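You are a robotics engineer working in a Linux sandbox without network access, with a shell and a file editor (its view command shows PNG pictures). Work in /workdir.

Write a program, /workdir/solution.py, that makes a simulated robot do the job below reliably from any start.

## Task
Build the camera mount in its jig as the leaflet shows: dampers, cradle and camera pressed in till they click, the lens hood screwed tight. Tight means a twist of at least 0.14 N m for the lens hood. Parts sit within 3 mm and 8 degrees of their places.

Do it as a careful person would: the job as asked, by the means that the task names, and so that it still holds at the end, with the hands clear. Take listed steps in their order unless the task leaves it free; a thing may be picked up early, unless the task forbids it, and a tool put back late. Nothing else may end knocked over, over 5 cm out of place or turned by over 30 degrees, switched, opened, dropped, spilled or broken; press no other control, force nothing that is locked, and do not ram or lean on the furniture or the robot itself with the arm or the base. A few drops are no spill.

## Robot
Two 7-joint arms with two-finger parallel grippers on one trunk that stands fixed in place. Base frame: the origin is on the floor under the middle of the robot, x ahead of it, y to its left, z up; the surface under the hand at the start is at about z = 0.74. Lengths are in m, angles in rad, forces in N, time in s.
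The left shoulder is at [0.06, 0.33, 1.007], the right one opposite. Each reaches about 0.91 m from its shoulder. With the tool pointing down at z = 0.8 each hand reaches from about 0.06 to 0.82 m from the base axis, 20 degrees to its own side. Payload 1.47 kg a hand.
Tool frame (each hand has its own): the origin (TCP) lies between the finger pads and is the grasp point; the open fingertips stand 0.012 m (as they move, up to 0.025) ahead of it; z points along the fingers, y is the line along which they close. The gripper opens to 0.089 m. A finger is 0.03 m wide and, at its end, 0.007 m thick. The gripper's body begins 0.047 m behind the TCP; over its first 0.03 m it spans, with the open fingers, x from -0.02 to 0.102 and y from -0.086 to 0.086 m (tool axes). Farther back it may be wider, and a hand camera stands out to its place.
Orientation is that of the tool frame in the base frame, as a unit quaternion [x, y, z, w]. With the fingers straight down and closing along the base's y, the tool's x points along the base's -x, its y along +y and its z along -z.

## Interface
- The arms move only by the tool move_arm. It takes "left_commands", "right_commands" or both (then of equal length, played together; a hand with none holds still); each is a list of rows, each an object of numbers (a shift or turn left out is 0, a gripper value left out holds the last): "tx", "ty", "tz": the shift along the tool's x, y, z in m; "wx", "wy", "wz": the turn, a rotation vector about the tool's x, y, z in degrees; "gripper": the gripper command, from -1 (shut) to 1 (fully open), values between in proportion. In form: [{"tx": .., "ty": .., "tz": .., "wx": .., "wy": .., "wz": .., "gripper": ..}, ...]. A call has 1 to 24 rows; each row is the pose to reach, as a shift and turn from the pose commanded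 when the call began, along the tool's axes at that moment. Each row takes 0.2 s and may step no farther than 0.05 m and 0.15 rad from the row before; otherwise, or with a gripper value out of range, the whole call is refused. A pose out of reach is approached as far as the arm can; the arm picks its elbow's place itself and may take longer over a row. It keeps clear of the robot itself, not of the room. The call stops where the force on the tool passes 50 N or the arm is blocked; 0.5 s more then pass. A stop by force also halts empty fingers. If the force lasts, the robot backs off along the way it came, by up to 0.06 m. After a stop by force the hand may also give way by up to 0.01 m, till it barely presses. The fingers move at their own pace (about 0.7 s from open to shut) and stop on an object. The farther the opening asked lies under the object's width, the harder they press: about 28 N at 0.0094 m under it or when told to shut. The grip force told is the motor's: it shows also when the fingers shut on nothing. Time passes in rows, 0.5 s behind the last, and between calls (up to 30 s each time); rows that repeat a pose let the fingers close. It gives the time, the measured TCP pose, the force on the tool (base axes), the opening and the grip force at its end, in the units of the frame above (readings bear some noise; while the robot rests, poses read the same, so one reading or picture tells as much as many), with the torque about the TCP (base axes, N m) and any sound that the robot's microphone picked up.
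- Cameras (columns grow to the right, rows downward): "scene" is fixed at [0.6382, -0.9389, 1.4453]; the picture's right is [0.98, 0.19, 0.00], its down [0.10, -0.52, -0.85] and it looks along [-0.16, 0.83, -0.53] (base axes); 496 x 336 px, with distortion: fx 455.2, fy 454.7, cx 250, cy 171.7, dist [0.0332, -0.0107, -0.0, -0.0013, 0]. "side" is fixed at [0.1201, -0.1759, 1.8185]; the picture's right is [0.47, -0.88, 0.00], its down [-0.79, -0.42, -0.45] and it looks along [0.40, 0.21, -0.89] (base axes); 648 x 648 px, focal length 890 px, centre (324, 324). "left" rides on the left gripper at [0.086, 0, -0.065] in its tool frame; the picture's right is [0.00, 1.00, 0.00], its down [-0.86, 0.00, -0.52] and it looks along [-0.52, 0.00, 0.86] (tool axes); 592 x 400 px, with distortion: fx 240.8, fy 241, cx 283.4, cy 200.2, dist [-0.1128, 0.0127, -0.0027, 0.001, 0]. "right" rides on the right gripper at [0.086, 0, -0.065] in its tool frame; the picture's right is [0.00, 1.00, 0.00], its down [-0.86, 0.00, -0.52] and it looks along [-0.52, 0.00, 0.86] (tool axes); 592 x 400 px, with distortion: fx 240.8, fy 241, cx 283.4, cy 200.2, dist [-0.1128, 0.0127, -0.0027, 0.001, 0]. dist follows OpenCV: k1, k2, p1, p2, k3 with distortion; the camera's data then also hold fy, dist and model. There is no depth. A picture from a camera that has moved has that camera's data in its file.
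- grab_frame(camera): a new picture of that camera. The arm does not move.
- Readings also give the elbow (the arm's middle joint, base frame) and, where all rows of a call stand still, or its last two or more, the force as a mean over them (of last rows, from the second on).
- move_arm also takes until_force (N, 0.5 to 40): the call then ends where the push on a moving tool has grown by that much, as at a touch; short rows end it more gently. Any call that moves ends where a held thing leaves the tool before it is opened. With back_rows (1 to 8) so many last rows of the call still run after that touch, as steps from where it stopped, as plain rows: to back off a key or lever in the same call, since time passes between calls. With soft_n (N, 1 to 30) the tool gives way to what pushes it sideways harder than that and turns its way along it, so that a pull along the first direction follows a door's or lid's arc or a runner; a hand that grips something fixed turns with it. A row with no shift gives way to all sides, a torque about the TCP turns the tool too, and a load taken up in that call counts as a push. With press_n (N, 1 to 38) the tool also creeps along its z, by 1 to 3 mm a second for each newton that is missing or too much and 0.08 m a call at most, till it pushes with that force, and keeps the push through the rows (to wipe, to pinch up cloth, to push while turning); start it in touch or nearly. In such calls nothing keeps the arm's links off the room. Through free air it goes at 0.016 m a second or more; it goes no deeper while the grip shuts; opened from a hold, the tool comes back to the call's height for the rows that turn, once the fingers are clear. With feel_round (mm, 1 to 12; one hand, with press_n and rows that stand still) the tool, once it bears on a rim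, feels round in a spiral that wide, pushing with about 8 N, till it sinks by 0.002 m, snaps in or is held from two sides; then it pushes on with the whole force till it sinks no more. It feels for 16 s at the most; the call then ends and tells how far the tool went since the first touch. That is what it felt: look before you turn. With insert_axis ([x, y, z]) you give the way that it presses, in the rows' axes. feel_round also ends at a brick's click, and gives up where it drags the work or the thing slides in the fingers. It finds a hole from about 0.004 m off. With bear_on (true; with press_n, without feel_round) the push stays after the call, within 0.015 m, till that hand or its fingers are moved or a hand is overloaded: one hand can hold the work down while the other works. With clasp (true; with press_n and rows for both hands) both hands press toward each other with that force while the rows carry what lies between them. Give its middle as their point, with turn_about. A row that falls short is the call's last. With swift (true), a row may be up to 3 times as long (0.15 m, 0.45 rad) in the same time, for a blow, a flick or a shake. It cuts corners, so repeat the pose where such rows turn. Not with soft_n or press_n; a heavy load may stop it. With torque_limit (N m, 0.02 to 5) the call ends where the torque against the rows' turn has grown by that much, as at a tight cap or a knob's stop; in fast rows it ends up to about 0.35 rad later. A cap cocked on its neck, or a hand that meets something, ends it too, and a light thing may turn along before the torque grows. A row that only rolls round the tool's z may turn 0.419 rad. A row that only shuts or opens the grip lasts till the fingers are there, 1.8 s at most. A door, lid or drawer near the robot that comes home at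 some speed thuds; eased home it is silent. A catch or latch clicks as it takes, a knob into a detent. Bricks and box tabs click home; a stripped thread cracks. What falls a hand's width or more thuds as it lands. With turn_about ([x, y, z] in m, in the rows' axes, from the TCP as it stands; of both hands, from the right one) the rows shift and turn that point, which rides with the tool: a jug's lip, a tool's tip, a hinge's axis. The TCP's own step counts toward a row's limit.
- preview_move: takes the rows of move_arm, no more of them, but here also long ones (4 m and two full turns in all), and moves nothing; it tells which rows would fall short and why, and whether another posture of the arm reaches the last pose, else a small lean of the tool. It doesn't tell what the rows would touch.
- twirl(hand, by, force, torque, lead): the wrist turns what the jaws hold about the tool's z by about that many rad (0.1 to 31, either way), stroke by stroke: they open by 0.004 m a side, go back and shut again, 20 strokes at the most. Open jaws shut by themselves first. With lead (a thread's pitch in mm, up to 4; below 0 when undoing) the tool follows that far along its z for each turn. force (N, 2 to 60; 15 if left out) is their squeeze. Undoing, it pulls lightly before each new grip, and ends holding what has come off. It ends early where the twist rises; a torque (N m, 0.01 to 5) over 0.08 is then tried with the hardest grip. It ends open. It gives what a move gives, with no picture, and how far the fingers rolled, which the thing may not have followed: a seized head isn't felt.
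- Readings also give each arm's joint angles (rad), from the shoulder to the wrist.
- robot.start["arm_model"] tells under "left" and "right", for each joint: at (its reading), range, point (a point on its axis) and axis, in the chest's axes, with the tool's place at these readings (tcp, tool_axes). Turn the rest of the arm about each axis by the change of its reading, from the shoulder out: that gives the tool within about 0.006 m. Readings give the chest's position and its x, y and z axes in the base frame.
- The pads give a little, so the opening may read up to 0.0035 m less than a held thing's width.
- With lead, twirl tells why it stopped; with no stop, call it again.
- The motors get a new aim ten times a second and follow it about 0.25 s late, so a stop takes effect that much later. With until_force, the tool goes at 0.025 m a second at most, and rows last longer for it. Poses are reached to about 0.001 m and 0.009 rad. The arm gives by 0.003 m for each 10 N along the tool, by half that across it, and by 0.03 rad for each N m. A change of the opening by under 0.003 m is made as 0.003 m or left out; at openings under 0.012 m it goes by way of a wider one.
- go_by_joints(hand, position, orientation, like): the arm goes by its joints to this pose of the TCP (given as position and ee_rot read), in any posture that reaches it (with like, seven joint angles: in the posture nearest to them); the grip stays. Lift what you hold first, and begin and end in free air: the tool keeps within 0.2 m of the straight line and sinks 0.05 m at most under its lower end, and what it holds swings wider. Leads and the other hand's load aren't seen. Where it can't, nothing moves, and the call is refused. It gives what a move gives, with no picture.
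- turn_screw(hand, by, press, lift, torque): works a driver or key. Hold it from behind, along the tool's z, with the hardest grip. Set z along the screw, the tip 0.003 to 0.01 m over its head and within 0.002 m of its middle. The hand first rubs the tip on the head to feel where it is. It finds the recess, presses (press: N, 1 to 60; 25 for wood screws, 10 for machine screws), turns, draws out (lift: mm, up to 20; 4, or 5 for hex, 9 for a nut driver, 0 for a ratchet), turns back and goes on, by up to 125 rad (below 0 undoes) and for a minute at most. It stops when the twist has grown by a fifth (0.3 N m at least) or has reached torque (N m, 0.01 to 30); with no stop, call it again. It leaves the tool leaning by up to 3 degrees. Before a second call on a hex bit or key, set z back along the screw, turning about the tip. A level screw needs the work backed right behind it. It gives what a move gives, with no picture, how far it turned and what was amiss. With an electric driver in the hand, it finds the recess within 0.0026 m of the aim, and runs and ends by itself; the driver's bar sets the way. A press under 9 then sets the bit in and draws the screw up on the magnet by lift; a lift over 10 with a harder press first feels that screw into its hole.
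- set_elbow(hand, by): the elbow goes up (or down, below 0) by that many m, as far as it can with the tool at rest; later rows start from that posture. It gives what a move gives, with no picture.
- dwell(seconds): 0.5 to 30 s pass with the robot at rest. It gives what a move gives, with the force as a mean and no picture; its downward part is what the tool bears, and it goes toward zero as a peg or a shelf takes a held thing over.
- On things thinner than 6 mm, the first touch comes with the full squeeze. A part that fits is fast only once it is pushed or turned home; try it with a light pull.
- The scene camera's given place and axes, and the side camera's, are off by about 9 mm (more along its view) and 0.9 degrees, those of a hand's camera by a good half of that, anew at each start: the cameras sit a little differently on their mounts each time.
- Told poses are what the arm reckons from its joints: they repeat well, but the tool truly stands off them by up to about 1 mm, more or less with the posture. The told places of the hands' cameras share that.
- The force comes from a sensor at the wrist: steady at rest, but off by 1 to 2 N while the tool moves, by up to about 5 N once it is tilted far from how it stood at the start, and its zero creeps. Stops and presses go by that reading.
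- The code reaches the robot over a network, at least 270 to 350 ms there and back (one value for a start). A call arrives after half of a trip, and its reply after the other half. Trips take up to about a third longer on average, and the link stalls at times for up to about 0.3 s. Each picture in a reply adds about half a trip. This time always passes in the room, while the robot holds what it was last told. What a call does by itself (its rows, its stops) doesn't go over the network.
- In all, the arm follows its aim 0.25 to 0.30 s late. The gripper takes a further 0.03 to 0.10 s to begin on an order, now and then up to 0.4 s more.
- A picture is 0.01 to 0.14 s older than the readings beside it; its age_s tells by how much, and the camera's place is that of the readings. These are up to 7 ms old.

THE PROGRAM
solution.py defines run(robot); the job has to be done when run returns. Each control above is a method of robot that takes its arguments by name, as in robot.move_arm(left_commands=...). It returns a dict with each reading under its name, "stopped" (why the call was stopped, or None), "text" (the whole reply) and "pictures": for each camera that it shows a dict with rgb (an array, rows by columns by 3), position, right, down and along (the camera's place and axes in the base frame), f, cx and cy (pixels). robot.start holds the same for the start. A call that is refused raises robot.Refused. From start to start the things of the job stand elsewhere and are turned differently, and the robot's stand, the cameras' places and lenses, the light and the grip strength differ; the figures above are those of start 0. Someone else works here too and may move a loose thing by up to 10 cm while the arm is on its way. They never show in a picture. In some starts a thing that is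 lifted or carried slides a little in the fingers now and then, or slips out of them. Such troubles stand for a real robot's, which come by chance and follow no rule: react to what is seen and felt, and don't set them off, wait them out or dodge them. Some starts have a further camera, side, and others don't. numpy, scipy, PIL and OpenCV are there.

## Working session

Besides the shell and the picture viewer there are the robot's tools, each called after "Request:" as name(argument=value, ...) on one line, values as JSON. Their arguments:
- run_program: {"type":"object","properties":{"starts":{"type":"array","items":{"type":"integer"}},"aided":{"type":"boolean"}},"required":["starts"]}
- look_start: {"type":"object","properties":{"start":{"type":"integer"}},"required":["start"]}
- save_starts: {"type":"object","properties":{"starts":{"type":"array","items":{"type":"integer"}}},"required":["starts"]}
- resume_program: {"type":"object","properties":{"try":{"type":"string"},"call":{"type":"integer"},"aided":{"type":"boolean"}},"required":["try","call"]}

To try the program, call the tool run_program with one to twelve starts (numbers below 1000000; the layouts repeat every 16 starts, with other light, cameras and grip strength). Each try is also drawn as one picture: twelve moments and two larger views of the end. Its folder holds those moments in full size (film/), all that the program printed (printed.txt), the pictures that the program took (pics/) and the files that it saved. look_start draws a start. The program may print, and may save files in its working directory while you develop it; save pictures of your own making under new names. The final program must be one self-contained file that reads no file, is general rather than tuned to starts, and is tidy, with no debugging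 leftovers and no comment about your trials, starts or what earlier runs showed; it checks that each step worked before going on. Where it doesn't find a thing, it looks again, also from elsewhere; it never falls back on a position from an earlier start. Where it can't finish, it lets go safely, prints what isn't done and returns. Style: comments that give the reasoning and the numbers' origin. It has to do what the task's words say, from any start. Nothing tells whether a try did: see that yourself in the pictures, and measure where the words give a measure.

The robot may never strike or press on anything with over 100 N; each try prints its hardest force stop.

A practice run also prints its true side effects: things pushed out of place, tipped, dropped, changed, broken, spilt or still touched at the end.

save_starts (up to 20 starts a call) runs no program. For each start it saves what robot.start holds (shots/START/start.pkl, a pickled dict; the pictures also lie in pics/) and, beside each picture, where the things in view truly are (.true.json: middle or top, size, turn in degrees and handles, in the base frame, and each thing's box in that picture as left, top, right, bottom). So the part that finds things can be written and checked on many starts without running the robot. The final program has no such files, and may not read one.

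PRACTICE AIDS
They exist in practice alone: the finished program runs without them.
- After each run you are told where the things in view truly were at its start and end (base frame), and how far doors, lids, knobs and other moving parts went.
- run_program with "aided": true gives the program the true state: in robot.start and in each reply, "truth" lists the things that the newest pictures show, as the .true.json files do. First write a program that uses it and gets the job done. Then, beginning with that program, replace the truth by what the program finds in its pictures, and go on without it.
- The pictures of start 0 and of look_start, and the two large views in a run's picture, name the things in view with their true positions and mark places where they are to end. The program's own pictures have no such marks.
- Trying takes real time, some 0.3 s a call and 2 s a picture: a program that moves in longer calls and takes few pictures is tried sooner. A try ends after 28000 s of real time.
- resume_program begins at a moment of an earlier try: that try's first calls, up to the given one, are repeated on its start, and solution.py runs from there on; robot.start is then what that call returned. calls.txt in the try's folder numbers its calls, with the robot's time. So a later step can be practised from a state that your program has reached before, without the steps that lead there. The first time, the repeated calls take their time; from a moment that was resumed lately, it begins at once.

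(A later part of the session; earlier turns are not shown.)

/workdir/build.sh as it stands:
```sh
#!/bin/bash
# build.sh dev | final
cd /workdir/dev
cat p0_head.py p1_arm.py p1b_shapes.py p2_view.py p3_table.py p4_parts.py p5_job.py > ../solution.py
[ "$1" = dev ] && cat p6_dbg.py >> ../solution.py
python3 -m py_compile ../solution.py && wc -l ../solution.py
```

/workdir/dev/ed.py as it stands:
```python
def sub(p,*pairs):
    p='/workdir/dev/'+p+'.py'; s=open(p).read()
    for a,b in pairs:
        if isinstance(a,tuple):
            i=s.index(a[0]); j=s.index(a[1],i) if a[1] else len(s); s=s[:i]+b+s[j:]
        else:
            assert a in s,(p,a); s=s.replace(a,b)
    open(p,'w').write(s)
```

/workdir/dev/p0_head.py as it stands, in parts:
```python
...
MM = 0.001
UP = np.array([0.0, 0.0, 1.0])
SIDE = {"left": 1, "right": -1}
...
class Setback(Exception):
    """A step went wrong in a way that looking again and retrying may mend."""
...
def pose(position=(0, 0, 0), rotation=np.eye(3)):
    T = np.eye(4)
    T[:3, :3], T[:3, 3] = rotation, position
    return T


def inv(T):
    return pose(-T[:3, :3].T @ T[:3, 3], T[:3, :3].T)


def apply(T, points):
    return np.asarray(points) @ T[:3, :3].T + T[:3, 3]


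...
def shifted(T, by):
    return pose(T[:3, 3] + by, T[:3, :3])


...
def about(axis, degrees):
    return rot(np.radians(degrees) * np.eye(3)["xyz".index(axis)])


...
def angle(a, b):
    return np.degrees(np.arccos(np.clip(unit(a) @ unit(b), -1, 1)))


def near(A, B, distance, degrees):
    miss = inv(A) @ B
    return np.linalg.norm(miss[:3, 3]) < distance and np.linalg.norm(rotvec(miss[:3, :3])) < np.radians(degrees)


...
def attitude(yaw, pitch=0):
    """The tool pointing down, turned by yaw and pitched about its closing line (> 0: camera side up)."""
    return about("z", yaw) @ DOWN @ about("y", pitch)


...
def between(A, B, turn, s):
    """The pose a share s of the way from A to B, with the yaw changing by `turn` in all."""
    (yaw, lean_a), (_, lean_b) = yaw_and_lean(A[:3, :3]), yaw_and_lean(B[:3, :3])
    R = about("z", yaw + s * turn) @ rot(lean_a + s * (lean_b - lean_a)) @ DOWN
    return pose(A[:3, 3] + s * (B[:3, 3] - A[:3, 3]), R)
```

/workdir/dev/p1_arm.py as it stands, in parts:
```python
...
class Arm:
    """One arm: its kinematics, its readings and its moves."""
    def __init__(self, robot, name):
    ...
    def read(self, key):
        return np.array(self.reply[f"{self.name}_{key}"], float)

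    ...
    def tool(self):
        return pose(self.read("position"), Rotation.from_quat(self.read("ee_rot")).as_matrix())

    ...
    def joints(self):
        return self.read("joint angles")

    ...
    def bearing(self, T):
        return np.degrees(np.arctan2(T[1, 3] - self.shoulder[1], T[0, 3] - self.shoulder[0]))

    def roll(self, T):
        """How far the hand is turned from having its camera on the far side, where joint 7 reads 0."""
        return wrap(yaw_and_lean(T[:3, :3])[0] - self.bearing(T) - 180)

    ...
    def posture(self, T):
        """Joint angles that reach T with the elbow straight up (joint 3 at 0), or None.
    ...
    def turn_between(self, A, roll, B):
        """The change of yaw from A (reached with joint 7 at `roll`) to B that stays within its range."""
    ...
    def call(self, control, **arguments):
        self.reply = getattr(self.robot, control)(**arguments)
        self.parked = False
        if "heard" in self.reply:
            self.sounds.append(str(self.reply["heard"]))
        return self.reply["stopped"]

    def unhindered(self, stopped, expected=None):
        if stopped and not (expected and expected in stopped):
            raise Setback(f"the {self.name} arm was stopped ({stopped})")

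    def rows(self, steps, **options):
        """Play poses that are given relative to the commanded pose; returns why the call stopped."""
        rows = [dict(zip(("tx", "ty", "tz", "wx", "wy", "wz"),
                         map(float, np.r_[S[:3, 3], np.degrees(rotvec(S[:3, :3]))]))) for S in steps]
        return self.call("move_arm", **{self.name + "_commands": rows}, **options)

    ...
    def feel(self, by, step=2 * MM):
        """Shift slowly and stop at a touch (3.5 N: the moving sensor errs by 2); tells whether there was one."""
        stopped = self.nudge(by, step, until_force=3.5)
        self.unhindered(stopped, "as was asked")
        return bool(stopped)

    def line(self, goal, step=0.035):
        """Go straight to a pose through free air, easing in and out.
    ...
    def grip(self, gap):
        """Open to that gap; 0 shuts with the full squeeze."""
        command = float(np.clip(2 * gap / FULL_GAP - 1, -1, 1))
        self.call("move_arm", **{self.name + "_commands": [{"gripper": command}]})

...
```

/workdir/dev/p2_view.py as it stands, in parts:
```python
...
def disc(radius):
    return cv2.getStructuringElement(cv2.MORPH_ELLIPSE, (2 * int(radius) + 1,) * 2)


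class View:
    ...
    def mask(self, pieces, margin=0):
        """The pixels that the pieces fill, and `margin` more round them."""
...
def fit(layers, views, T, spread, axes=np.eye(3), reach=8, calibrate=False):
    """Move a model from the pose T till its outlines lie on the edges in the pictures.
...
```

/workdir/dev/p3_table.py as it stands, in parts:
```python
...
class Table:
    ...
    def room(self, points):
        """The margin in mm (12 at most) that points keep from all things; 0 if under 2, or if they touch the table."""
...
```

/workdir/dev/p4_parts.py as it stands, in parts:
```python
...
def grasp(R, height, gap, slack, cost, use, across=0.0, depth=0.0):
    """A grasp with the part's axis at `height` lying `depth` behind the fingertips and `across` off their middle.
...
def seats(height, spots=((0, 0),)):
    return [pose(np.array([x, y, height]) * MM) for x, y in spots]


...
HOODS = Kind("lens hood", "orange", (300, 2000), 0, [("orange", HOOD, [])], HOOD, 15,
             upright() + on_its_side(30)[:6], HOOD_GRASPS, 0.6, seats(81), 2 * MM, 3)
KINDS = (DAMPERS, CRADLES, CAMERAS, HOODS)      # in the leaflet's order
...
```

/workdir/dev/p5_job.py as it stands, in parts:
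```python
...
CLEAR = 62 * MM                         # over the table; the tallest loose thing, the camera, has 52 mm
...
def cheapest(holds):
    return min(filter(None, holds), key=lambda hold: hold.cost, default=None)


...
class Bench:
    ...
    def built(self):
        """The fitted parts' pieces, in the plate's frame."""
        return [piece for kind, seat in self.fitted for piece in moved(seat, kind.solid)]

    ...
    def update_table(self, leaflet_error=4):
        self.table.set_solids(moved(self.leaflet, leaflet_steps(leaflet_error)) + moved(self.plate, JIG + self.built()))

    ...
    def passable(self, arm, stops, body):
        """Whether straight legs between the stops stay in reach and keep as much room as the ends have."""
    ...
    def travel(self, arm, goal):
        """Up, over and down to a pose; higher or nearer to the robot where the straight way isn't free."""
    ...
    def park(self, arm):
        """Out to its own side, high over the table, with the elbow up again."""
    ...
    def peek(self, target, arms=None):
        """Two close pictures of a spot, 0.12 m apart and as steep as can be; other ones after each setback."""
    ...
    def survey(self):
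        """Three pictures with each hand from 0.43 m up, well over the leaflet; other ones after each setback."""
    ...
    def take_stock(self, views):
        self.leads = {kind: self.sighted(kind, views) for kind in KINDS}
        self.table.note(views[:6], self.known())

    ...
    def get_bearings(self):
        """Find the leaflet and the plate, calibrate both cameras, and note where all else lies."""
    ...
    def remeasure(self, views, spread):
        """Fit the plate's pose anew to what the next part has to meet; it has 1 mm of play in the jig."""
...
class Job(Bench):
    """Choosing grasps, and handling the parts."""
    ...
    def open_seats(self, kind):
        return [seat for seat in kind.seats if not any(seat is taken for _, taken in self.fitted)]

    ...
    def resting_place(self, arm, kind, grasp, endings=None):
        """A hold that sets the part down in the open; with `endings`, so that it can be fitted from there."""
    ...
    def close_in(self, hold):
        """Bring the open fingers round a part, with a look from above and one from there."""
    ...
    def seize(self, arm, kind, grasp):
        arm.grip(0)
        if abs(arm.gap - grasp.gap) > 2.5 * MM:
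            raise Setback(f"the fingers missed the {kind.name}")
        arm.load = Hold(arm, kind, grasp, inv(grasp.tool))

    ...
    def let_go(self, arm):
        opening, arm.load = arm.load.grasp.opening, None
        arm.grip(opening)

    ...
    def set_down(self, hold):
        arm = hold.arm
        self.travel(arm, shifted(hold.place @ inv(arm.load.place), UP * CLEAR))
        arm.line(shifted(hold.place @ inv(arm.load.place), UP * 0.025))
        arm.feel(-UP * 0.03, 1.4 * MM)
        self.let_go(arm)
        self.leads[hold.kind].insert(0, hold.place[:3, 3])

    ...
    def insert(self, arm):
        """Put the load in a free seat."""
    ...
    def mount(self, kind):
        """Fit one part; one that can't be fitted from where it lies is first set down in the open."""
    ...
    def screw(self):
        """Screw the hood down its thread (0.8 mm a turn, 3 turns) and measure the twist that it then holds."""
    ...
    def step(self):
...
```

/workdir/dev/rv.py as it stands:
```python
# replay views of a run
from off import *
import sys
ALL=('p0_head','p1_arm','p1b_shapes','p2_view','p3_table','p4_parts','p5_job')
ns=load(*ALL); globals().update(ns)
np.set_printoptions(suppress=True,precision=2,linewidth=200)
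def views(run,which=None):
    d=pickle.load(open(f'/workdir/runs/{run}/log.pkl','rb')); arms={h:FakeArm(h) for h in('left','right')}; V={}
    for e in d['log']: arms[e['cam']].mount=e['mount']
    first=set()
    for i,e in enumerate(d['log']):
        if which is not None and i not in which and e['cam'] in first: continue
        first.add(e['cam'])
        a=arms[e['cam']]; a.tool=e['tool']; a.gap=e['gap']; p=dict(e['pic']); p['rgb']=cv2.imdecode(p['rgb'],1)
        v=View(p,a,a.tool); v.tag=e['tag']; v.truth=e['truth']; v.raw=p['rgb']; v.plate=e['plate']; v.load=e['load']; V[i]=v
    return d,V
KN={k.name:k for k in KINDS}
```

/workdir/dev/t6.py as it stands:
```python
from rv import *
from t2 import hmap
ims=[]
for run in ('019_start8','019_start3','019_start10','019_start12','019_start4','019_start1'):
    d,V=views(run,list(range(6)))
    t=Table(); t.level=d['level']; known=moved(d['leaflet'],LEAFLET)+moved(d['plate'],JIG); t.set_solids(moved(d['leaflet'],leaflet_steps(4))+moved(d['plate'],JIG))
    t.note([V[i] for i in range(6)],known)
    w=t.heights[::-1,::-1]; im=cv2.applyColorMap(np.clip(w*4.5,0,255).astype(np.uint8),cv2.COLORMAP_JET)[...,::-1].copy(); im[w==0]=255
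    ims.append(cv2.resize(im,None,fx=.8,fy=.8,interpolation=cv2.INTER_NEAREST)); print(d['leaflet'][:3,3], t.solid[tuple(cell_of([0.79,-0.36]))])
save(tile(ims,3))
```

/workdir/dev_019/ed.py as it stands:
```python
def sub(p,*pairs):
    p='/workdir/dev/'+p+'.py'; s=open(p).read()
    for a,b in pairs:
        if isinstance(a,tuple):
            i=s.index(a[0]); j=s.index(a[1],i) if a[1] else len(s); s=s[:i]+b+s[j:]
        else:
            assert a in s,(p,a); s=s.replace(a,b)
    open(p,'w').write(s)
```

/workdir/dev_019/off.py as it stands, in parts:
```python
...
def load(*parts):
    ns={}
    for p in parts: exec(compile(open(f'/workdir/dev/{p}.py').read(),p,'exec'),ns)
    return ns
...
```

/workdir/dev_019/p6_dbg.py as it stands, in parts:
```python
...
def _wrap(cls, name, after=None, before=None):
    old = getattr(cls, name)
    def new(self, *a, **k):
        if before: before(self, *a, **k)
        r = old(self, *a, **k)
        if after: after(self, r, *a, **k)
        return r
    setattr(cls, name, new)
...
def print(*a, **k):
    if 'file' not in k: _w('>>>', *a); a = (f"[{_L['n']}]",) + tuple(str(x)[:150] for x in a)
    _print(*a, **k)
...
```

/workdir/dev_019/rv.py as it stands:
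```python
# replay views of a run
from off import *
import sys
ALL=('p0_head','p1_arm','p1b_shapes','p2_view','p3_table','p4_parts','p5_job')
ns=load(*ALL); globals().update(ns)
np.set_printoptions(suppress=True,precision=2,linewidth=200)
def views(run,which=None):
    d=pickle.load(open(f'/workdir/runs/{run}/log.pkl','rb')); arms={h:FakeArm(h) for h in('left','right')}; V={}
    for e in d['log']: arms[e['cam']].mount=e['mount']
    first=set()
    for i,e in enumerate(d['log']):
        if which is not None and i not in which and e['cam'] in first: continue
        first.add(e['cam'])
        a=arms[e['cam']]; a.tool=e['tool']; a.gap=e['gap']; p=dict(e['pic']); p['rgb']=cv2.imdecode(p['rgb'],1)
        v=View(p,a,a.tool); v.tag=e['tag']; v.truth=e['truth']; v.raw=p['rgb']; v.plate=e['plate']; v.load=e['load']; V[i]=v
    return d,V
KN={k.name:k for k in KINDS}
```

View /tmp/a.png

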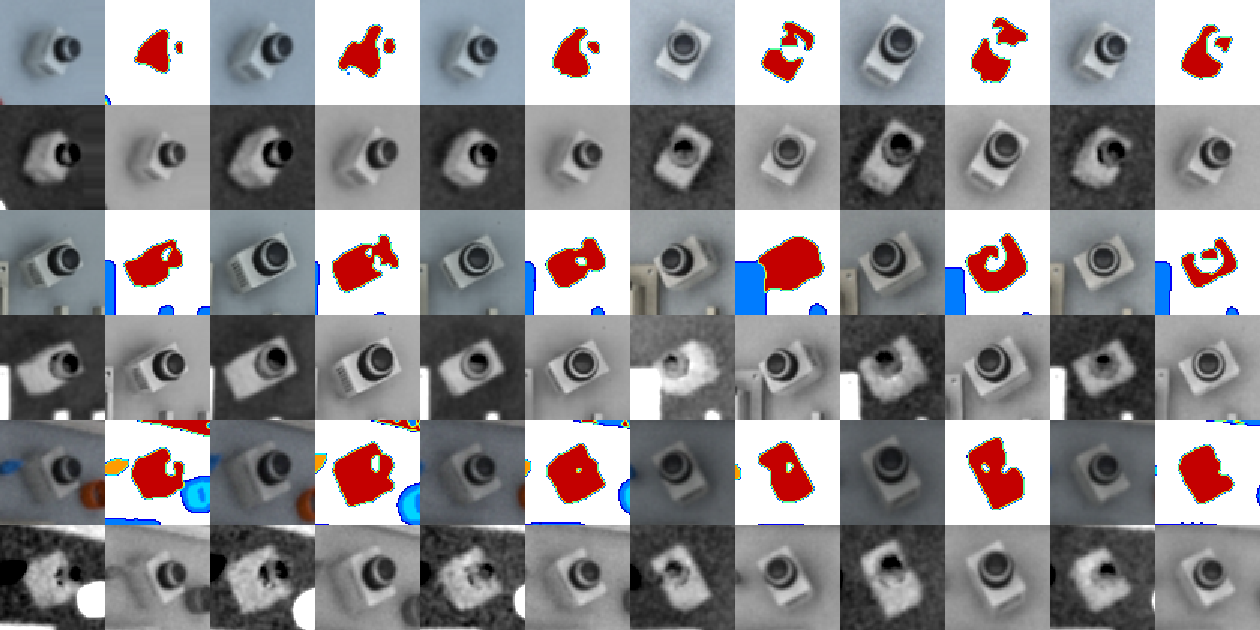

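```bash
cd /workdir/dev; cat > e2.py <<'E'
from ed import sub
sub('p2_view',
('''            tall[cv2.GaussianBlur(mask.astype(np.float32), (0, 0), blur) > 0.6] = height
''','''            mask = (cv2.GaussianBlur(mask.astype(np.float32), (0, 0), blur) > 0.6).astype(np.uint8)
            tall[cv2.morphologyEx(mask, cv2.MORPH_CLOSE, disc(2.5 * blur)) > 0] = height
'''),('((light < 0.4) & (np.abs','((light < 0.46) & (np.abs'))
sub('p5_job',
('''    def peek(self, target, arms=None):
        """Two close pictures of a spot, 0.12 m apart and as steep as can be; other ones after each setback."""
        turns = np.roll((0, -30, 30, -60, 60), -self.setbacks).tolist() + [-90, 90, -130, 130]
''','''    def peek(self, target, arms=None, again=0):
        """Two close pictures of a spot, 0.12 m apart and as steep as can be; other ones after each setback."""
        turns = np.roll((0, -30, 30, -60, 60), -self.setbacks - again).tolist() + [-90, 90, -130, 130]
'''),
(('    def inspect(self, arm):','# ---------------------------------------------------------------- the job'),'''    def in_seat(self, kind, seat, views):
        S = self.plate @ seat
        P, share = fit(kind.layers, views, S, (2, 2, 2, 3, 3, 3), reach=5)
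        return share > 0.6 * kind.sure and np.linalg.norm(P[:3, 3] - S[:3, 3]) < 4 * MM and angle(P[:3, 2], UP) < 7

    def inspect(self, arm):
        """See that the parts of the kind fitted last are in their seats, and measure the assembly anew."""
        doubted = [(kind, seat) for kind, seat in self.fitted if kind is self.fitted[-1][0]]
        target, measured = apply(self.plate, doubted[0][1][:3, 3] * UP / 2 if doubted else np.zeros(3)), False
        for again in range(3):
            views = self.peek(target, [arm], again)
            if not views:
                raise Setback("there is no view of the jig")
            doubted = [(kind, seat) for kind, seat in doubted if not self.in_seat(kind, seat, views)]
            if not doubted and self.remeasure(views, 1.5):
                return
        for kind, seat in doubted:
            self.fitted = [part for part in self.fitted if part[1] is not seat]
            self.leads[kind].insert(0, apply(self.plate, seat[:3, 3]))
            self.tight = False
        self.update_table()
        raise Setback(f"the {doubted[0][0].name} is not in its seat" if doubted else "the assembly can't be measured")


'''),
('''target, measured = apply(self.plate, doubted[0][1][:3, 3] * UP / 2 if doubted else np.zeros(3)), False''','''target = self.plate[:3, 3] + UP * max([seat[2, 3] / 2 for _, seat in doubted], default=0)'''),
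('''        self.setbacks = 0
''','''        self.tight = False              # the lens hood
        self.setbacks = 0
'''),
('''    def __init__(self, robot):
        super().__init__(robot)
        self.tight = False

''',''),
(('    def screw(self):',None),'''    def screw(self):
        """Screw the hood down its thread (0.8 mm a turn, 3 turns) and measure the twist that it then holds.

        The strokes keep to the middle of the wrist's range, since at its ends the elbow would swing round.
        """
        hood = self.plate @ HOODS.seats[0]
        hold = cheapest(self.hold(arm, HOODS, HOODS.grasps[0], hood) for arm in self.arms.values())
        if hold is None:
            raise Setback("no hand can stand upright over the hood")
        arm = hold.arm
        if arm is not self.measured_by:
            self.inspect(arm)
        self.close_in(hold)
        axis = hold.tool[:3, 3]
        for _ in range(12):
            arm.line(pose(np.r_[axis[:2], arm.tool[2, 3]], attitude(180 + arm.bearing(hood) + 75)))
            stopped = arm.call("twirl", hand=arm.name, by=np.radians(150), force=15, torque=0.18, lead=0.8)
            arm.unhindered(stopped, "twist")
            if stopped:
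                break
        self.seize(arm, HOODS, hold.grasp)
        unloaded = arm.read("torque")[2]
        for _ in range(25):
            arm.unhindered(arm.rows([pose(rotation=about("z", 0.6))] * 3))      # up to 0.15 N m more each time
            twist = abs(arm.read("torque")[2] - unloaded)
            if twist > 0.185:                           # the 0.14 asked for, and twice the sensor's noise
                break
        self.let_go(arm)
        if twist <= 0.185:
            raise Setback("the lens hood is not tight")
        self.tight = True
        self.inspect(arm)

    def recover(self):
        """After a setback: set down what is still held, open the fingers, and see where a lost part fell."""
        for arm in self.arms.values():
            if not arm.parked:
                arm.call("dwell", seconds=0.5)          # for fresh readings
                if arm.load and arm.gap < 3 * MM:
                    arm.load, self.leads = None, None
                if arm.load:
                    self.set_down(self.resting_place(arm, arm.load.kind, arm.load.grasp))
                elif arm.read("grip_force") > 5:
                    arm.grip(arm.gap + 0.014)

    def withdraw(self):
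        self.recover()
        for arm in self.arms.values():
            self.park(arm)

    def undone(self):
        return ([f"a {kind.name} is not fitted" for kind in KINDS for _ in self.open_seats(kind)]
                + ["the lens hood is not tight"] * (not self.tight))

    def advance(self):
        """Do the next thing that is to be done."""
        missing = [kind for kind in KINDS if self.open_seats(kind)]
        if self.measured_by is None:
            self.get_bearings()
        elif self.leads is None:
            self.take_stock(self.survey())
        elif missing:
            self.mount(missing[0])
        else:
            self.screw()

    def attempt(self, step):
        """Run a step and tell whether it worked; unreadable pictures show up as errors in the arithmetic."""
        try:
            step()
        except (Setback, self.refused, ValueError, cv2.error) as trouble:
            print("Setback:", trouble)
            self.setbacks += 1
            return False
        return True


def run(robot):
    job, well = Job(robot), True
    for _ in range(70):                 # a smooth job takes nine steps
        if well and not job.undone():
            break
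        well = job.attempt(job.advance if well else job.recover)
    for _ in range(3):
        if job.attempt(job.withdraw):
            break
    print("Not done: " + "; ".join(job.undone()) if job.undone() else "The camera mount is built.")
'''),
('''        self.arms = {name: Arm(robot, name) for name in SIDE}
''','''        self.arms = {name: Arm(robot, name) for name in SIDE}
        self.refused = robot.Refused
'''),
('''        arm = hold.arm
        self.travel(arm, shifted(hold.place @ inv(arm.load.place), UP * CLEAR))''','''        if hold is None:
            raise Setback("there is no free place on the table")
        arm = hold.arm
        self.travel(arm, shifted(hold.place @ inv(arm.load.place), UP * CLEAR))'''),
('''        self.take_stock(self.survey())
        raise Setback(f"no loose''','''        self.leads = None
        raise Setback(f"no loose'''),
('''        self.leads = {kind: [] for kind in KINDS}       # where loose parts were seen
''','''        self.leads = None               # for each kind, where loose parts were seen; None if that is out of date
'''),
)
sub('p6_dbg',("_wrap(Job, '__init__'","_wrap(Bench, '__init__'"),("'_run', 'step', '_run_code', '_run_module_as_main'))[:46]","'_run', 'advance', 'attempt', '_run_code', '_run_module_as_main'))[:46]"),("'_run', 'step', '_run_code', '_run_module_as_main'))[:60]","'_run', 'advance', 'attempt', '_run_code', '_run_module_as_main'))[:60]"),
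("'>>>', *a); a","'>>>', *a, (traceback.format_exc()[-700:] if len(a) > 1 and not isinstance(a[1], Setback) else '')); a"))
E
python3 e2.py; cd ..; ./build.sh dev; cd dev; python3 t6.py
```

```text
1559 ../solution.py
[ 0.79 -0.23  0.74] 24.0054
[ 0.78 -0.09  0.74] 0.0
[0.79 0.05 0.74] 0.0
[ 0.8  -0.03  0.74] 0.0
[0.83 0.1  0.74] 0.0
[0.78 0.19 0.74] 0.0
```

View /tmp/a.png

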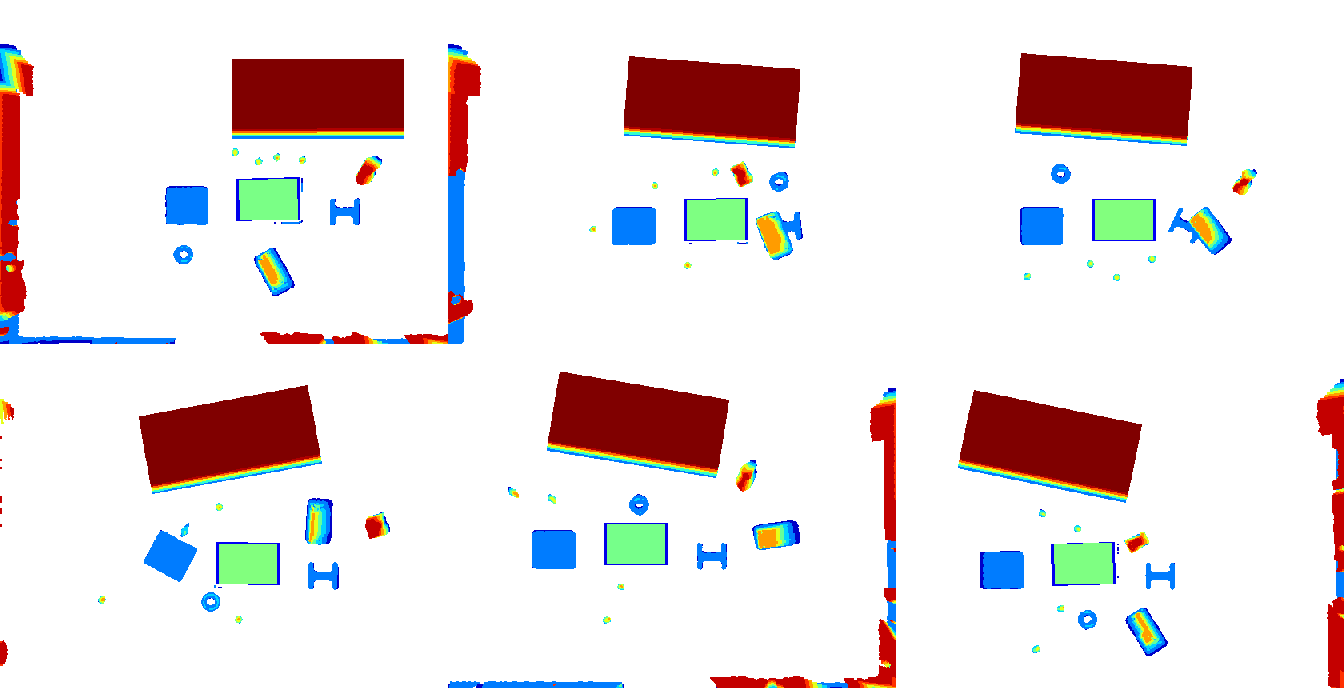

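```bash
cd /workdir/dev; cat > e3.py <<'E'
from ed import sub
sub('p5_job',
('''        return share > 0.6 * kind.sure and np.linalg.norm(P[:3, 3] - S[:3, 3]) < 4 * MM and angle(P[:3, 2], UP) < 7
''','''        return (share > 0.6 * kind.sure and angle(P[:3, 2], UP) < 7
                and np.linalg.norm((P - S)[:3, 3] / [3.5, 3.5, 6]) < MM)       # heights are seen less well
'''),
('''            arm.unhindered(stopped, "twist")
            if stopped:
                break
''','''            arm.unhindered(stopped, "twist")
            self.screwed += arm.reply["fingers rolled"]
            if stopped:
                break
        if self.screwed < 4 * np.pi:
            arm.call("twirl", hand=arm.name, by=-self.screwed - np.pi, force=40, lead=-0.8)
            arm.grip(hold.grasp.opening)
            self.screwed = 0
            raise Setback("the lens hood seized early, cocked on its thread")
'''),
('''        self.tight = False              # the lens hood
''','''        self.screwed, self.tight = 0, False             # the lens hood's turn so far (rad), and its state
'''),
('''            self.tight = False
        self.update_table()''','''            self.screwed, self.tight = 0, False
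        self.update_table()'''),
('''        self.leaflet = self.plate = None
''','''        self.leaflet = self.plate = None
        self.calibrated = False
'''),
('''        self.measured_by = arm

''','''        self.calibrated, self.measured_by = True, arm

'''),
('''        if self.measured_by is None:
            self.get''','''        if not self.calibrated:
            self.get'''),
('''            self.setbacks += 1
''','''            self.setbacks, self.measured_by = self.setbacks + 1, None
'''),
(('    def withdraw(self):','    def undone'),'''    def withdraw(self, arm):
        """Get the hand clear; a part for which no free place was reached is lowered onto what is below."""
        if arm.load:
            arm.feel(-UP * 0.15)
            self.let_go(arm)
        self.park(arm)

'''),
('''    def attempt(self, step):''','''    def attempt(self, step, *arguments):'''),('''            step()
''','''            step(*arguments)
'''),
('''    for _ in range(3):
        if job.attempt(job.withdraw):
            break
''','''    if not well:
        job.attempt(job.recover)
    for arm in job.arms.values():
        if not job.attempt(job.withdraw, arm):
            job.attempt(job.withdraw, arm)
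'''),
(('    def passable(self','    def travel'),'''    def passable(self, arm, stops, body):
        """Whether straight legs between the stops stay in reach and keep as much room as the ends have.

        A hand that starts with no room at all has 25 mm of way in which to get some.
        """
        rooms = [self.table.room(apply(T, body)) for T in (stops[0], stops[-1])]
        needed, roll = np.clip(min(rooms), 2, 9), arm.joints[6]
        for A, B in zip(stops, stops[1:]):
            if np.allclose(A, B):
                continue
            q, turn = arm.posture(B), arm.turn_between(A, roll, B)
            n = 4 * int(1 + max(np.linalg.norm(B[:3, 3] - A[:3, 3]) / 0.06, abs(turn) / 30))
            path = [between(A, B, turn, i / n) for i in range(1, n)]
            if q is None or any(arm.posture(T) is None for T in path[3::4]) or any(
                    self.table.room(apply(T, body)) < needed for T in path
                    if rooms[0] or not near(T, stops[0], 0.025, 10)):
                return False
            roll = q[6]
        return True

'''))
E
python3 e3.py; cd ..; ./build.sh dev
```

```text
1575 ../solution.py
```

Request:
run_program(starts=[6,9,13,15,2,7,14,0,4,19,27,44], aided=true)

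```text
start 6: the program ran to its end; ended at 763 s after 358 calls; force stops 0; side effects: none; picture: runs/020_start6/film.png
truly, at the start (base frame, m): rubber damper middle [0.653, 0.114, 0.76], turned -87.0 degrees; rubber damper middle [0.49, 0.066, 0.76], turned 98.0 degrees; rubber damper middle [0.468, -0.002, 0.76], turned -107.0 degrees; rubber damper middle [0.697, 0.168, 0.76], turned -37.0 degrees; camera cradle middle [0.523, -0.215, 0.76], turned -119.0 degrees; mapping camera middle [0.699, -0.093, 0.766], turned -78.0 degrees; lens hood middle [0.659, 0.245, 0.749], turned -28.0 degrees; damper holder middle [0.565, 0.195, 0.747], turned -90.0 degrees; cradle rest middle [0.55, -0.2, 0.747], turned -90.0 degrees; hanger plate middle [0.58, -0.01, 0.764], turned -90.0 degrees
truly, at the end (base frame, m): rubber damper middle [0.598, -0.053, 0.778], turned -102.0 degrees; rubber damper middle [0.6, 0.033, 0.778], turned 113.0 degrees; rubber damper middle [0.562, 0.033, 0.778], turned -109.0 degrees; rubber damper middle [0.56, -0.053, 0.778], turned 15.0 degrees; camera cradle middle [0.58, -0.01, 0.792], turned -91.0 degrees; mapping camera middle [0.58, -0.01, 0.814], turned -91.0 degrees; lens hood middle [0.58, -0.01, 0.844], turned -49.0 degrees
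[358] The camera mount is built.
[358] sim 763 s, cpu 43 s, 84 views

start 9: the program ran to its end; ended at 1749 s after 838 calls; force stops 0; side effects: none; picture: runs/020_start9/film.png
truly, at the start (base frame, m): rubber damper middle [0.604, -0.071, 0.76], turned -150.0 degrees; rubber damper middle [0.471, 0.097, 0.76], turned -6.0 degrees; rubber damper middle [0.686, 0.087, 0.76], turned -129.0 degrees; rubber damper middle [0.672, 0.13, 0.76], turned 136.0 degrees; camera cradle middle [0.443, -0.103, 0.747], turned 88.0 degrees; mapping camera middle [0.645, -0.247, 0.766], turned 151.0 degrees; lens hood middle [0.664, -0.098, 0.749], turned -68.0 degrees; cradle rest middle [0.55, -0.15, 0.747], turned -90.0 degrees; hanger plate middle [0.58, 0.04, 0.764], turned -90.0 degrees
truly, at the end (base frame, m): rubber damper middle [0.601, -0.016, 0.785], turned -138.0 degrees; rubber damper middle [0.563, -0.018, 0.787], turned -91.0 degrees; rubber damper middle [0.559, 0.068, 0.784], turned -141.0 degrees; rubber damper middle [0.597, 0.07, 0.782], turned 154.0 degrees; camera cradle middle [0.581, 0.026, 0.798], turned 93.0 degrees; mapping camera middle [0.582, 0.027, 0.821], turned -88.0 degrees; lens hood middle [0.583, 0.028, 0.851], turned 122.0 degrees
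[173] Setback: the left arm was stopped (stopped in row 3 (left hand): the held thing left the tool; the commanded pose is now the measured one)
[405] Setback: the lens hood is not in its seat
[456] Setback: the lens hood is not in its seat
[500] Setback: the lens hood is not in its seat
[521] Setback: the camera is not in its seat
[528] Setback: no loose camera was where it had been seen
[542] Setback: no loose camera was where it had been seen
[563] Setback: no loose camera was where it had been seen
[582] Setback: no loose camera was where it had been seen
[596] Setback: no loose camera was where it had been seen
[617] Setback: no loose camera was where it had been seen
[636] Setback: no loose camera was where it had been seen
[650] Setback: no loose camera was where it had been seen
[682] Setback: the cradle is not in its seat
[687] Setback: no loose cradle was where it had been seen
[722] Setback: the damper is not in its seat
[744] Setback: no loose damper was where it had been seen
[761] Setback: no loose damper was where it had been seen
[776] Setback: no loose damper was where it had been seen
[791] Setback: no loose damper was where it had been seen
[806] Setback: no loose damper was where it had been seen
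[821] Setback: no loose damper was where it had been seen
[836] Setback: no loose damper was where it had been seen
[838] Not done: a damper is not fitted; a damper is not fitted; a damper is not fitted; a damper is not fitted; a cradle is not fitted; a camera is not fitt
[838] sim 1749 s, cpu 151 s, 264 views

start 13: the program ran to its end; ended at 707 s after 341 calls; force stops 0; side effects: none; picture: runs/020_start13/film.png
truly, at the start (base frame, m): rubber damper middle [0.69, 0.198, 0.76], turned -4.0 degrees; rubber damper middle [0.737, 0.011, 0.76], turned 64.0 degrees; rubber damper middle [0.674, 0.358, 0.76], turned -33.0 degrees; rubber damper middle [0.756, 0.139, 0.76], turned -135.0 degrees; camera cradle middle [0.496, 0.088, 0.747], turned -172.0 degrees; mapping camera middle [0.752, -0.061, 0.766], turned -106.0 degrees; lens hood middle [0.519, -0.031, 0.749], turned -127.0 degrees; damper holder middle [0.615, 0.245, 0.747], turned -90.0 degrees; cradle rest middle [0.6, -0.15, 0.747], turned -90.0 degrees; hanger plate middle [0.63, 0.04, 0.764], turned -90.0 degrees
truly, at the end (base frame, m): rubber damper middle [0.612, 0.083, 0.778], turned 4.0 degrees; rubber damper middle [0.648, -0.003, 0.778], turned 52.0 degrees; rubber damper middle [0.61, -0.003, 0.778], turned -37.0 degrees; rubber damper middle [0.65, 0.083, 0.778], turned -137.0 degrees; camera cradle middle [0.63, 0.04, 0.792], turned 89.0 degrees; mapping camera middle [0.63, 0.04, 0.814], turned -91.0 degrees; lens hood middle [0.63, 0.04, 0.844], turned -141.0 degrees
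[341] The camera mount is built.
[341] sim 707 s, cpu 39 s, 80 views

start 15: the program ran to its end; ended at 732 s after 342 calls; force stops 0; side effects: none; picture: runs/020_start15/film.png
truly, at the start (base frame, m): rubber damper middle [0.446, 0.12, 0.76], turned -3.0 degrees; rubber damper middle [0.653, 0.33, 0.76], turned 67.0 degrees; rubber damper middle [0.616, 0.156, 0.76], turned 136.0 degrees; rubber damper middle [0.454, 0.057, 0.76], turned 124.0 degrees; camera cradle middle [0.491, -0.225, 0.747], turned 77.0 degrees; mapping camera middle [0.733, 0.018, 0.766], turned 35.0 degrees; lens hood middle [0.724, 0.212, 0.749], turned 87.0 degrees; cradle rest middle [0.6, -0.15, 0.747], turned -90.0 degrees; damper holder middle [0.615, 0.245, 0.747], turned -90.0 degrees; hanger plate middle [0.63, 0.04, 0.764], turned -90.0 degrees
truly, at the end (base frame, m): rubber damper middle [0.612, 0.083, 0.778], turned -1.0 degrees; rubber damper middle [0.61, -0.003, 0.778], turned 66.0 degrees; rubber damper middle [0.648, -0.003, 0.778], turned 124.0 degrees; rubber damper middle [0.65, 0.083, 0.778], turned 145.0 degrees; camera cradle middle [0.63, 0.04, 0.792], turned 89.0 degrees; mapping camera middle [0.63, 0.04, 0.814], turned 90.0 degrees; lens hood middle [0.63, 0.04, 0.844], turned 128.0 degrees
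[342] The camera mount is built.
[342] sim 732 s, cpu 42 s, 82 views

start 2: the program ran to its end; ended at 762 s after 381 calls; force stops 0; side effects: none; picture: runs/020_start2/film.png
truly, at the start (base frame, m): rubber damper middle [0.716, 0.241, 0.76], turned 75.0 degrees; rubber damper middle [0.724, 0.305, 0.76], turned 10.0 degrees; rubber damper middle [0.457, 0.084, 0.76], turned -9.0 degrees; rubber damper middle [0.703, -0.071, 0.76], turned -146.0 degrees; camera cradle middle [0.617, -0.188, 0.76], turned -148.0 degrees; mapping camera middle [0.843, -0.16, 0.766], turned -70.0 degrees; lens hood middle [0.528, -0.048, 0.749], turned 111.0 degrees; damper holder middle [0.615, 0.245, 0.747], turned -90.0 degrees; cradle rest middle [0.6, -0.15, 0.747], turned -90.0 degrees; hanger plate middle [0.63, 0.04, 0.764], turned -90.0 degrees
truly, at the end (base frame, m): rubber damper middle [0.651, 0.082, 0.783], turned 88.0 degrees; rubber damper middle [0.493, 0.018, 0.76], turned 19.0 degrees; rubber damper middle [0.613, 0.083, 0.78], turned -14.0 degrees; rubber damper middle [0.61, -0.003, 0.781], turned -163.0 degrees; camera cradle middle [0.617, -0.188, 0.76], turned -148.0 degrees; mapping camera middle [0.843, -0.16, 0.766], turned -70.0 degrees; lens hood middle [0.528, -0.048, 0.749], turned 111.0 degrees
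ee way
[326] Setback: the right hand has no free way
[327] Setback: the right hand has no free way
[328] Setback: the right hand has no free way
[329] Setback: the right hand has no free way
[330] Setback: the right hand has no free way
[331] Setback: the right hand has no free way
[332] Setback: the right hand has no free way
[333] Setback: the right hand has no free way
[334] Setback: the right hand has no free way
[335] Setback: the right hand has no free way
[336] Setback: the right hand has no free way
[337] Setback: the right hand has no free way
[338] Setback: the right hand has no free way
[339] Setback: the right hand has no free way
[340] Setback: the right hand has no free way
[341] Setback: the right hand has no free way
[342] Setback: the right hand has no free way
[343] Setback: the right hand has no free way
[344] Setback: the right hand has no free way
[345] Setback: the right hand has no free way
[346] Setback: the right hand has no free way
[347] Setback: the right hand has no free way
[348] Setback: the right hand has no free way
[349] Setback: the right hand has no free way
[350] Setback: the right hand has no free way
[351] Setback: the right hand has no free way
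[352] Setback: the right hand has no free way
[353] Setback: the right hand has no free way
[354] Setback: the right hand has no free way
[355] Setback: the right hand has no free way
[356] Setback: the right hand has no free way
[357] Setback: the right hand has no free way
[358] Setback: the right hand has no free way
[359] Setback: the right hand has no free way
[360] Setback: the right hand has no free way
[361] Setback: the right hand has no free way
[362] Setback: the right hand has no free way
[363] Setback: the right hand has no free way
[364] Setback: the right hand has no free way
[365] Setback: the right hand has no free way
[366] Setback: the right hand has no free way
[367] Setback: the right hand has no free way
[368] Setback: the right hand has no free way
[369] Setback: the right hand has no free way
[370] Setback: the right hand has no free way
[371] Setback: the right hand has no free way
[372] Setback: the right hand has no free way
[373] Setback: the right hand has no free way
[374] Setback: the right hand has no free way
[375] Setback: the right hand has no free way
[381] Not done: a damper is not fitted; a damper is not fitted; a cradle is not fitted; a camera is not fitted; a lens hood is not fitted; the lens hood is 
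[381] sim 761 s, cpu 94 s, 74 views

start 7: the program ran to its end; ended at 814 s after 397 calls; force stops 0; side effects: none; picture: runs/020_start7/film.png
truly, at the start (base frame, m): rubber damper middle [0.55, 0.105, 0.76], turned 72.0 degrees; rubber damper middle [0.508, 0.15, 0.76], turned 32.0 degrees; rubber damper middle [0.729, -0.101, 0.76], turned -68.0 degrees; rubber damper middle [0.56, 0.15, 0.76], turned -98.0 degrees; camera cradle middle [0.581, -0.157, 0.756], turned -36.0 degrees; mapping camera middle [0.777, -0.197, 0.766], turned -82.0 degrees; lens hood middle [0.675, 0.374, 0.749], turned -59.0 degrees; cradle rest middle [0.633, -0.195, 0.747], turned -106.0 degrees; hanger plate middle [0.68, 0.04, 0.764], turned -90.0 degrees
truly, at the end (base frame, m): rubber damper middle [0.662, 0.083, 0.778], turned 68.0 degrees; rubber damper middle [0.698, -0.003, 0.778], turned 49.0 degrees; rubber damper middle [0.66, -0.003, 0.778], turned -62.0 degrees; rubber damper middle [0.7, 0.083, 0.778], turned -89.0 degrees; camera cradle middle [0.68, 0.04, 0.792], turned -91.0 degrees; mapping camera middle [0.68, 0.04, 0.814], turned -91.0 degrees; lens hood middle [0.68, 0.04, 0.844], turned -89.0 degrees
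[220] Setback: the left arm was stopped (stopped in row 5 (left hand): the held thing left the tool; the commanded pose is now the measured one)
[397] The camera mount is built.
[397] sim 814 s, cpu 55 s, 96 views

start 14: the program ran to its end; ended at 1383 s after 673 calls; force stops 0; side effects: none; picture: runs/020_start14/film.png
truly, at the start (base frame, m): rubber damper middle [0.687, 0.363, 0.76], turned -121.0 degrees; rubber damper middle [0.511, 0.282, 0.76], turned 165.0 degrees; rubber damper middle [0.404, 0.205, 0.749], turned 179.0 degrees; rubber damper middle [0.567, 0.315, 0.76], turned -29.0 degrees; camera cradle middle [0.685, -0.226, 0.747], turned 3.0 degrees; mapping camera middle [0.688, 0.123, 0.766], turned -113.0 degrees; lens hood middle [0.631, -0.089, 0.749], turned -7.0 degrees; cradle rest middle [0.55, -0.15, 0.747], turned -90.0 degrees; damper holder middle [0.43, 0.127, 0.747], turned -87.0 degrees; hanger plate middle [0.58, 0.04, 0.764], turned -90.0 degrees
truly, at the end (base frame, m): rubber damper middle [0.561, -0.003, 0.778], turned -131.0 degrees; rubber damper middle [0.561, 0.083, 0.778], turned 144.0 degrees; rubber damper middle [0.599, -0.003, 0.778], turned -46.0 degrees; camera cradle middle [0.58, 0.04, 0.793], turned 90.0 degrees; mapping camera middle [0.688, 0.123, 0.766], turned -113.0 degrees; lens hood middle [0.631, -0.088, 0.749], turned -7.0 degrees
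[101] Setback: the right arm was stopped (stopped in row 11 (right hand): the held thing left the tool; the commanded pose is now the measured one)
[314] Setback: the right arm was stopped (stopped in row 8 (right hand): the held thing left the tool; the commanded pose is now the measured one)
[353] Setback: the cradle has slipped
[392] Setback: the damper is not in its seat
[415] Setback: no loose damper was where it had been seen
[431] Setback: no loose damper was where it had been seen
[446] Setback: no loose damper was where it had been seen
[461] Setback: no loose damper was where it had been seen
[476] Setback: no loose damper was where it had been seen
[491] Setback: no loose damper was where it had been seen
[506] Setback: no loose damper was where it had been seen
[521] Setback: no loose damper was where it had been seen
[536] Setback: no loose damper was where it had been seen
[551] Setback: no loose damper was where it had been seen
[566] Setback: no loose damper was where it had been seen
[581] Setback: no loose damper was where it had been seen
[596] Setback: no loose damper was where it had been seen
[611] Setback: no loose damper was where it had been seen
[626] Setback: no loose damper was where it had been seen
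[641] Setback: no loose damper was where it had been seen
[656] Setback: no loose damper was where it had been seen
[671] Setback: no loose damper was where it had been seen
[673] Not done: a damper is not fitted; a damper is not fitted; a damper is not fitted; a damper is not fitted; a cradle is not fitted; a camera is not fitt
[673] sim 1383 s, cpu 129 s, 215 views

start 0: the program ran to its end; ended at 681 s after 341 calls; force stops 0; side effects: none; picture: runs/020_start0/film.png
truly, at the start (base frame, m): rubber damper middle [0.655, 0.236, 0.76], turned 63.0 degrees; rubber damper middle [0.431, 0.067, 0.76], turned 152.0 degrees; rubber damper middle [0.742, 0.134, 0.76], turned 13.0 degrees; rubber damper middle [0.529, 0.206, 0.76], turned 10.0 degrees; camera cradle middle [0.561, -0.197, 0.747], turned -65.0 degrees; mapping camera middle [0.672, -0.07, 0.766], turned 32.0 degrees; lens hood middle [0.463, 0.139, 0.749], turned -135.0 degrees; damper holder middle [0.565, 0.295, 0.747], turned -90.0 degrees; hanger plate middle [0.58, 0.09, 0.764], turned -90.0 degrees; cradle rest middle [0.55, -0.1, 0.747], turned -90.0 degrees
truly, at the end (base frame, m): rubber damper middle [0.6, 0.133, 0.778], turned 62.0 degrees; rubber damper middle [0.598, 0.047, 0.778], turned -177.0 degrees; rubber damper middle [0.562, 0.133, 0.778], turned 62.0 degrees; rubber damper middle [0.56, 0.047, 0.778], turned -2.0 degrees; camera cradle middle [0.58, 0.09, 0.792], turned 89.0 degrees; mapping camera middle [0.58, 0.09, 0.814], turned 89.0 degrees; lens hood middle [0.58, 0.09, 0.844], turned -107.0 degrees
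[259] Setback: no hand can get at the lens hood
[341] The camera mount is built.
[341] sim 681 s, cpu 44 s, 84 views

start 4: the program ran to its end; ended at 660 s after 331 calls; force stops 0; side effects: none; picture: runs/020_start4/film.png
truly, at the start (base frame, m): rubber damper middle [0.743, 0.3, 0.76], turned 115.0 degrees; rubber damper middle [0.44, 0.162, 0.76], turned 83.0 degrees; rubber damper middle [0.759, 0.397, 0.76], turned -15.0 degrees; rubber damper middle [0.524, 0.126, 0.76], turned -16.0 degrees; camera cradle middle [0.655, -0.262, 0.747], turned 99.0 degrees; mapping camera middle [0.801, -0.187, 0.766], turned 159.0 degrees; lens hood middle [0.728, 0.083, 0.749], turned 7.0 degrees; cradle rest middle [0.6, -0.1, 0.747], turned -90.0 degrees; hanger plate middle [0.63, 0.09, 0.764], turned -90.0 degrees
truly, at the end (base frame, m): rubber damper middle [0.612, 0.133, 0.778], turned 105.0 degrees; rubber damper middle [0.65, 0.133, 0.778], turned 87.0 degrees; rubber damper middle [0.648, 0.047, 0.778], turned -26.0 degrees; rubber damper middle [0.61, 0.047, 0.778], turned -18.0 degrees; camera cradle middle [0.63, 0.09, 0.792], turned -91.0 degrees; mapping camera middle [0.63, 0.09, 0.814], turned -91.0 degrees; lens hood middle [0.63, 0.09, 0.844], turned 5.0 degrees
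[247] Setback: the right hand has no free way
[331] The camera mount is built.
[331] sim 660 s, cpu 41 s, 78 views

start 19: the program ran to its end; ended at 700 s after 328 calls; force stops 0; side effects: none; picture: runs/020_start19/film.png
truly, at the start (base frame, m): rubber damper middle [0.667, 0.042, 0.76], turned -12.0 degrees; rubber damper middle [0.701, -0.109, 0.76], turned 90.0 degrees; rubber damper middle [0.558, 0.197, 0.76], turned 61.0 degrees; rubber damper middle [0.467, -0.041, 0.76], turned -52.0 degrees; camera cradle middle [0.543, -0.256, 0.76], turned -158.0 degrees; mapping camera middle [0.695, -0.176, 0.766], turned 28.0 degrees; lens hood middle [0.676, -0.269, 0.749], turned 30.0 degrees; cradle rest middle [0.565, -0.287, 0.747], turned -85.0 degrees; hanger plate middle [0.58, -0.11, 0.764], turned -90.0 degrees; damper holder middle [0.565, 0.095, 0.747], turned -90.0 degrees
truly, at the end (base frame, m): rubber damper middle [0.6, -0.067, 0.778], turned 21.0 degrees; rubber damper middle [0.562, -0.067, 0.778], turned -171.0 degrees; rubber damper middle [0.56, -0.153, 0.778], turned 54.0 degrees; rubber damper middle [0.598, -0.153, 0.778], turned -76.0 degrees; camera cradle middle [0.58, -0.11, 0.792], turned -91.0 degrees; mapping camera middle [0.58, -0.11, 0.814], turned 89.0 degrees; lens hood middle [0.58, -0.11, 0.844], turned 28.0 degrees
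[328] The camera mount is built.
[328] sim 699 s, cpu 42 s, 82 views

start 27: the program ran to its end; ended at 930 s after 459 calls; force stops 0; side effects: dm hanger was pushed out of place; picture: runs/020_start27/film.png
truly, at the start (base frame, m): rubber damper middle [0.389, 0.09, 0.76], turned 135.0 degrees; rubber damper middle [0.692, 0.105, 0.76], turned -175.0 degrees; rubber damper middle [0.492, -0.065, 0.749], turned 79.0 degrees; rubber damper middle [0.744, -0.143, 0.76], turned -12.0 degrees; camera cradle middle [0.393, -0.169, 0.747], turned -82.0 degrees; mapping camera middle [0.693, -0.025, 0.766], turned 176.0 degrees; lens hood middle [0.408, -0.038, 0.749], turned -47.0 degrees; damper holder middle [0.565, 0.145, 0.747], turned -90.0 degrees; hanger plate middle [0.58, -0.06, 0.764], turned -90.0 degrees; cradle rest middle [0.55, -0.25, 0.747], turned -90.0 degrees
truly, at the end (base frame, m): rubber damper middle [0.464, -0.004, 0.767], turned -170.0 degrees; rubber damper middle [0.408, 0.072, 0.765], turned -136.0 degrees; rubber damper middle [0.445, 0.08, 0.76], turned -61.0 degrees; rubber damper middle [0.427, -0.011, 0.772], turned -32.0 degrees; camera cradle middle [0.393, -0.169, 0.747], turned -82.0 degrees; mapping camera middle [0.693, -0.025, 0.766], turned 176.0 degrees; lens hood middle [0.408, -0.038, 0.749], turned -47.0 degrees
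[238] Setback: the damper is not in its seat
[283] Setback: the damper is not seen in the fingers
[298] Setback: no hand can get at the damper
[310] Setback: no hand can get at the damper
[315] Setback: no hand can get at the damper
[320] Setback: no hand can get at the damper
[325] Setback: no hand can get at the damper
[330] Setback: no hand can get at the damper
[335] Setback: no hand can get at the damper
[340] Setback: no hand can get at the damper
[345] Setback: no hand can get at the damper
[350] Setback: no hand can get at the damper
[355] Setback: no hand can get at the damper
[360] Setback: no hand can get at the damper
[365] Setback: no hand can get at the damper
[370] Setback: no hand can get at the damper
[375] Setback: no hand can get at the damper
[380] Setback: no hand can get at the damper
[385] Setback: no hand can get at the damper
[390] Setback: no hand can get at the damper
[395] Setback: no hand can get at the damper
[400] Setback: no hand can get at the damper
[405] Setback: no hand can get at the damper
[410] Setback: no hand can get at the damper
[415] Setback: no hand can get at the damper
[420] Setback: no hand can get at the damper
[425] Setback: no hand can get at the damper
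[430] Setback: no hand can get at the damper
[435] Setback: no hand can get at the damper
[440] Setback: no hand can get at the damper
[445] Setback: no hand can get at the damper
[450] Setback: no hand can get at the damper
[455] Setback: no hand can get at the damper
[459] Not done: a damper is not fitted; a damper is not fitted; a cradle is not fitted; a camera is not fitted; a lens hood is not fitted; the lens hood is 
[459] sim 930 s, cpu 104 s, 133 views

start 44: the program ran to its end; ended at 872 s after 418 calls; force stops 0; side effects: none; picture: runs/020_start44/film.png
truly, at the start (base frame, m): rubber damper middle [0.666, 0.096, 0.749], turned -119.0 degrees; rubber damper middle [0.491, 0.304, 0.76], turned 43.0 degrees; rubber damper middle [0.441, -0.038, 0.76], turned 40.0 degrees; rubber damper middle [0.723, 0.01, 0.76], turned 128.0 degrees; camera cradle middle [0.687, -0.24, 0.747], turned -3.0 degrees; mapping camera middle [0.675, -0.386, 0.766], turned 16.0 degrees; lens hood middle [0.485, 0.032, 0.749], turned -63.0 degrees; cradle rest middle [0.55, -0.25, 0.747], turned -90.0 degrees; hanger plate middle [0.58, -0.06, 0.764], turned -90.0 degrees; damper holder middle [0.601, 0.133, 0.747], turned -118.0 degrees
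truly, at the end (base frame, m): rubber damper middle [0.56, -0.103, 0.778], turned 19.0 degrees; rubber damper middle [0.598, -0.103, 0.778], turned 26.0 degrees; rubber damper middle [0.6, -0.017, 0.778], turned 25.0 degrees; rubber damper middle [0.562, -0.017, 0.778], turned 129.0 degrees; camera cradle middle [0.58, -0.06, 0.792], turned 89.0 degrees; mapping camera middle [0.58, -0.06, 0.814], turned 90.0 degrees; lens hood middle [0.58, -0.06, 0.844], turned -93.0 degrees
[418] The camera mount is built.
[418] sim 872 s, cpu 49 s, 96 views
```

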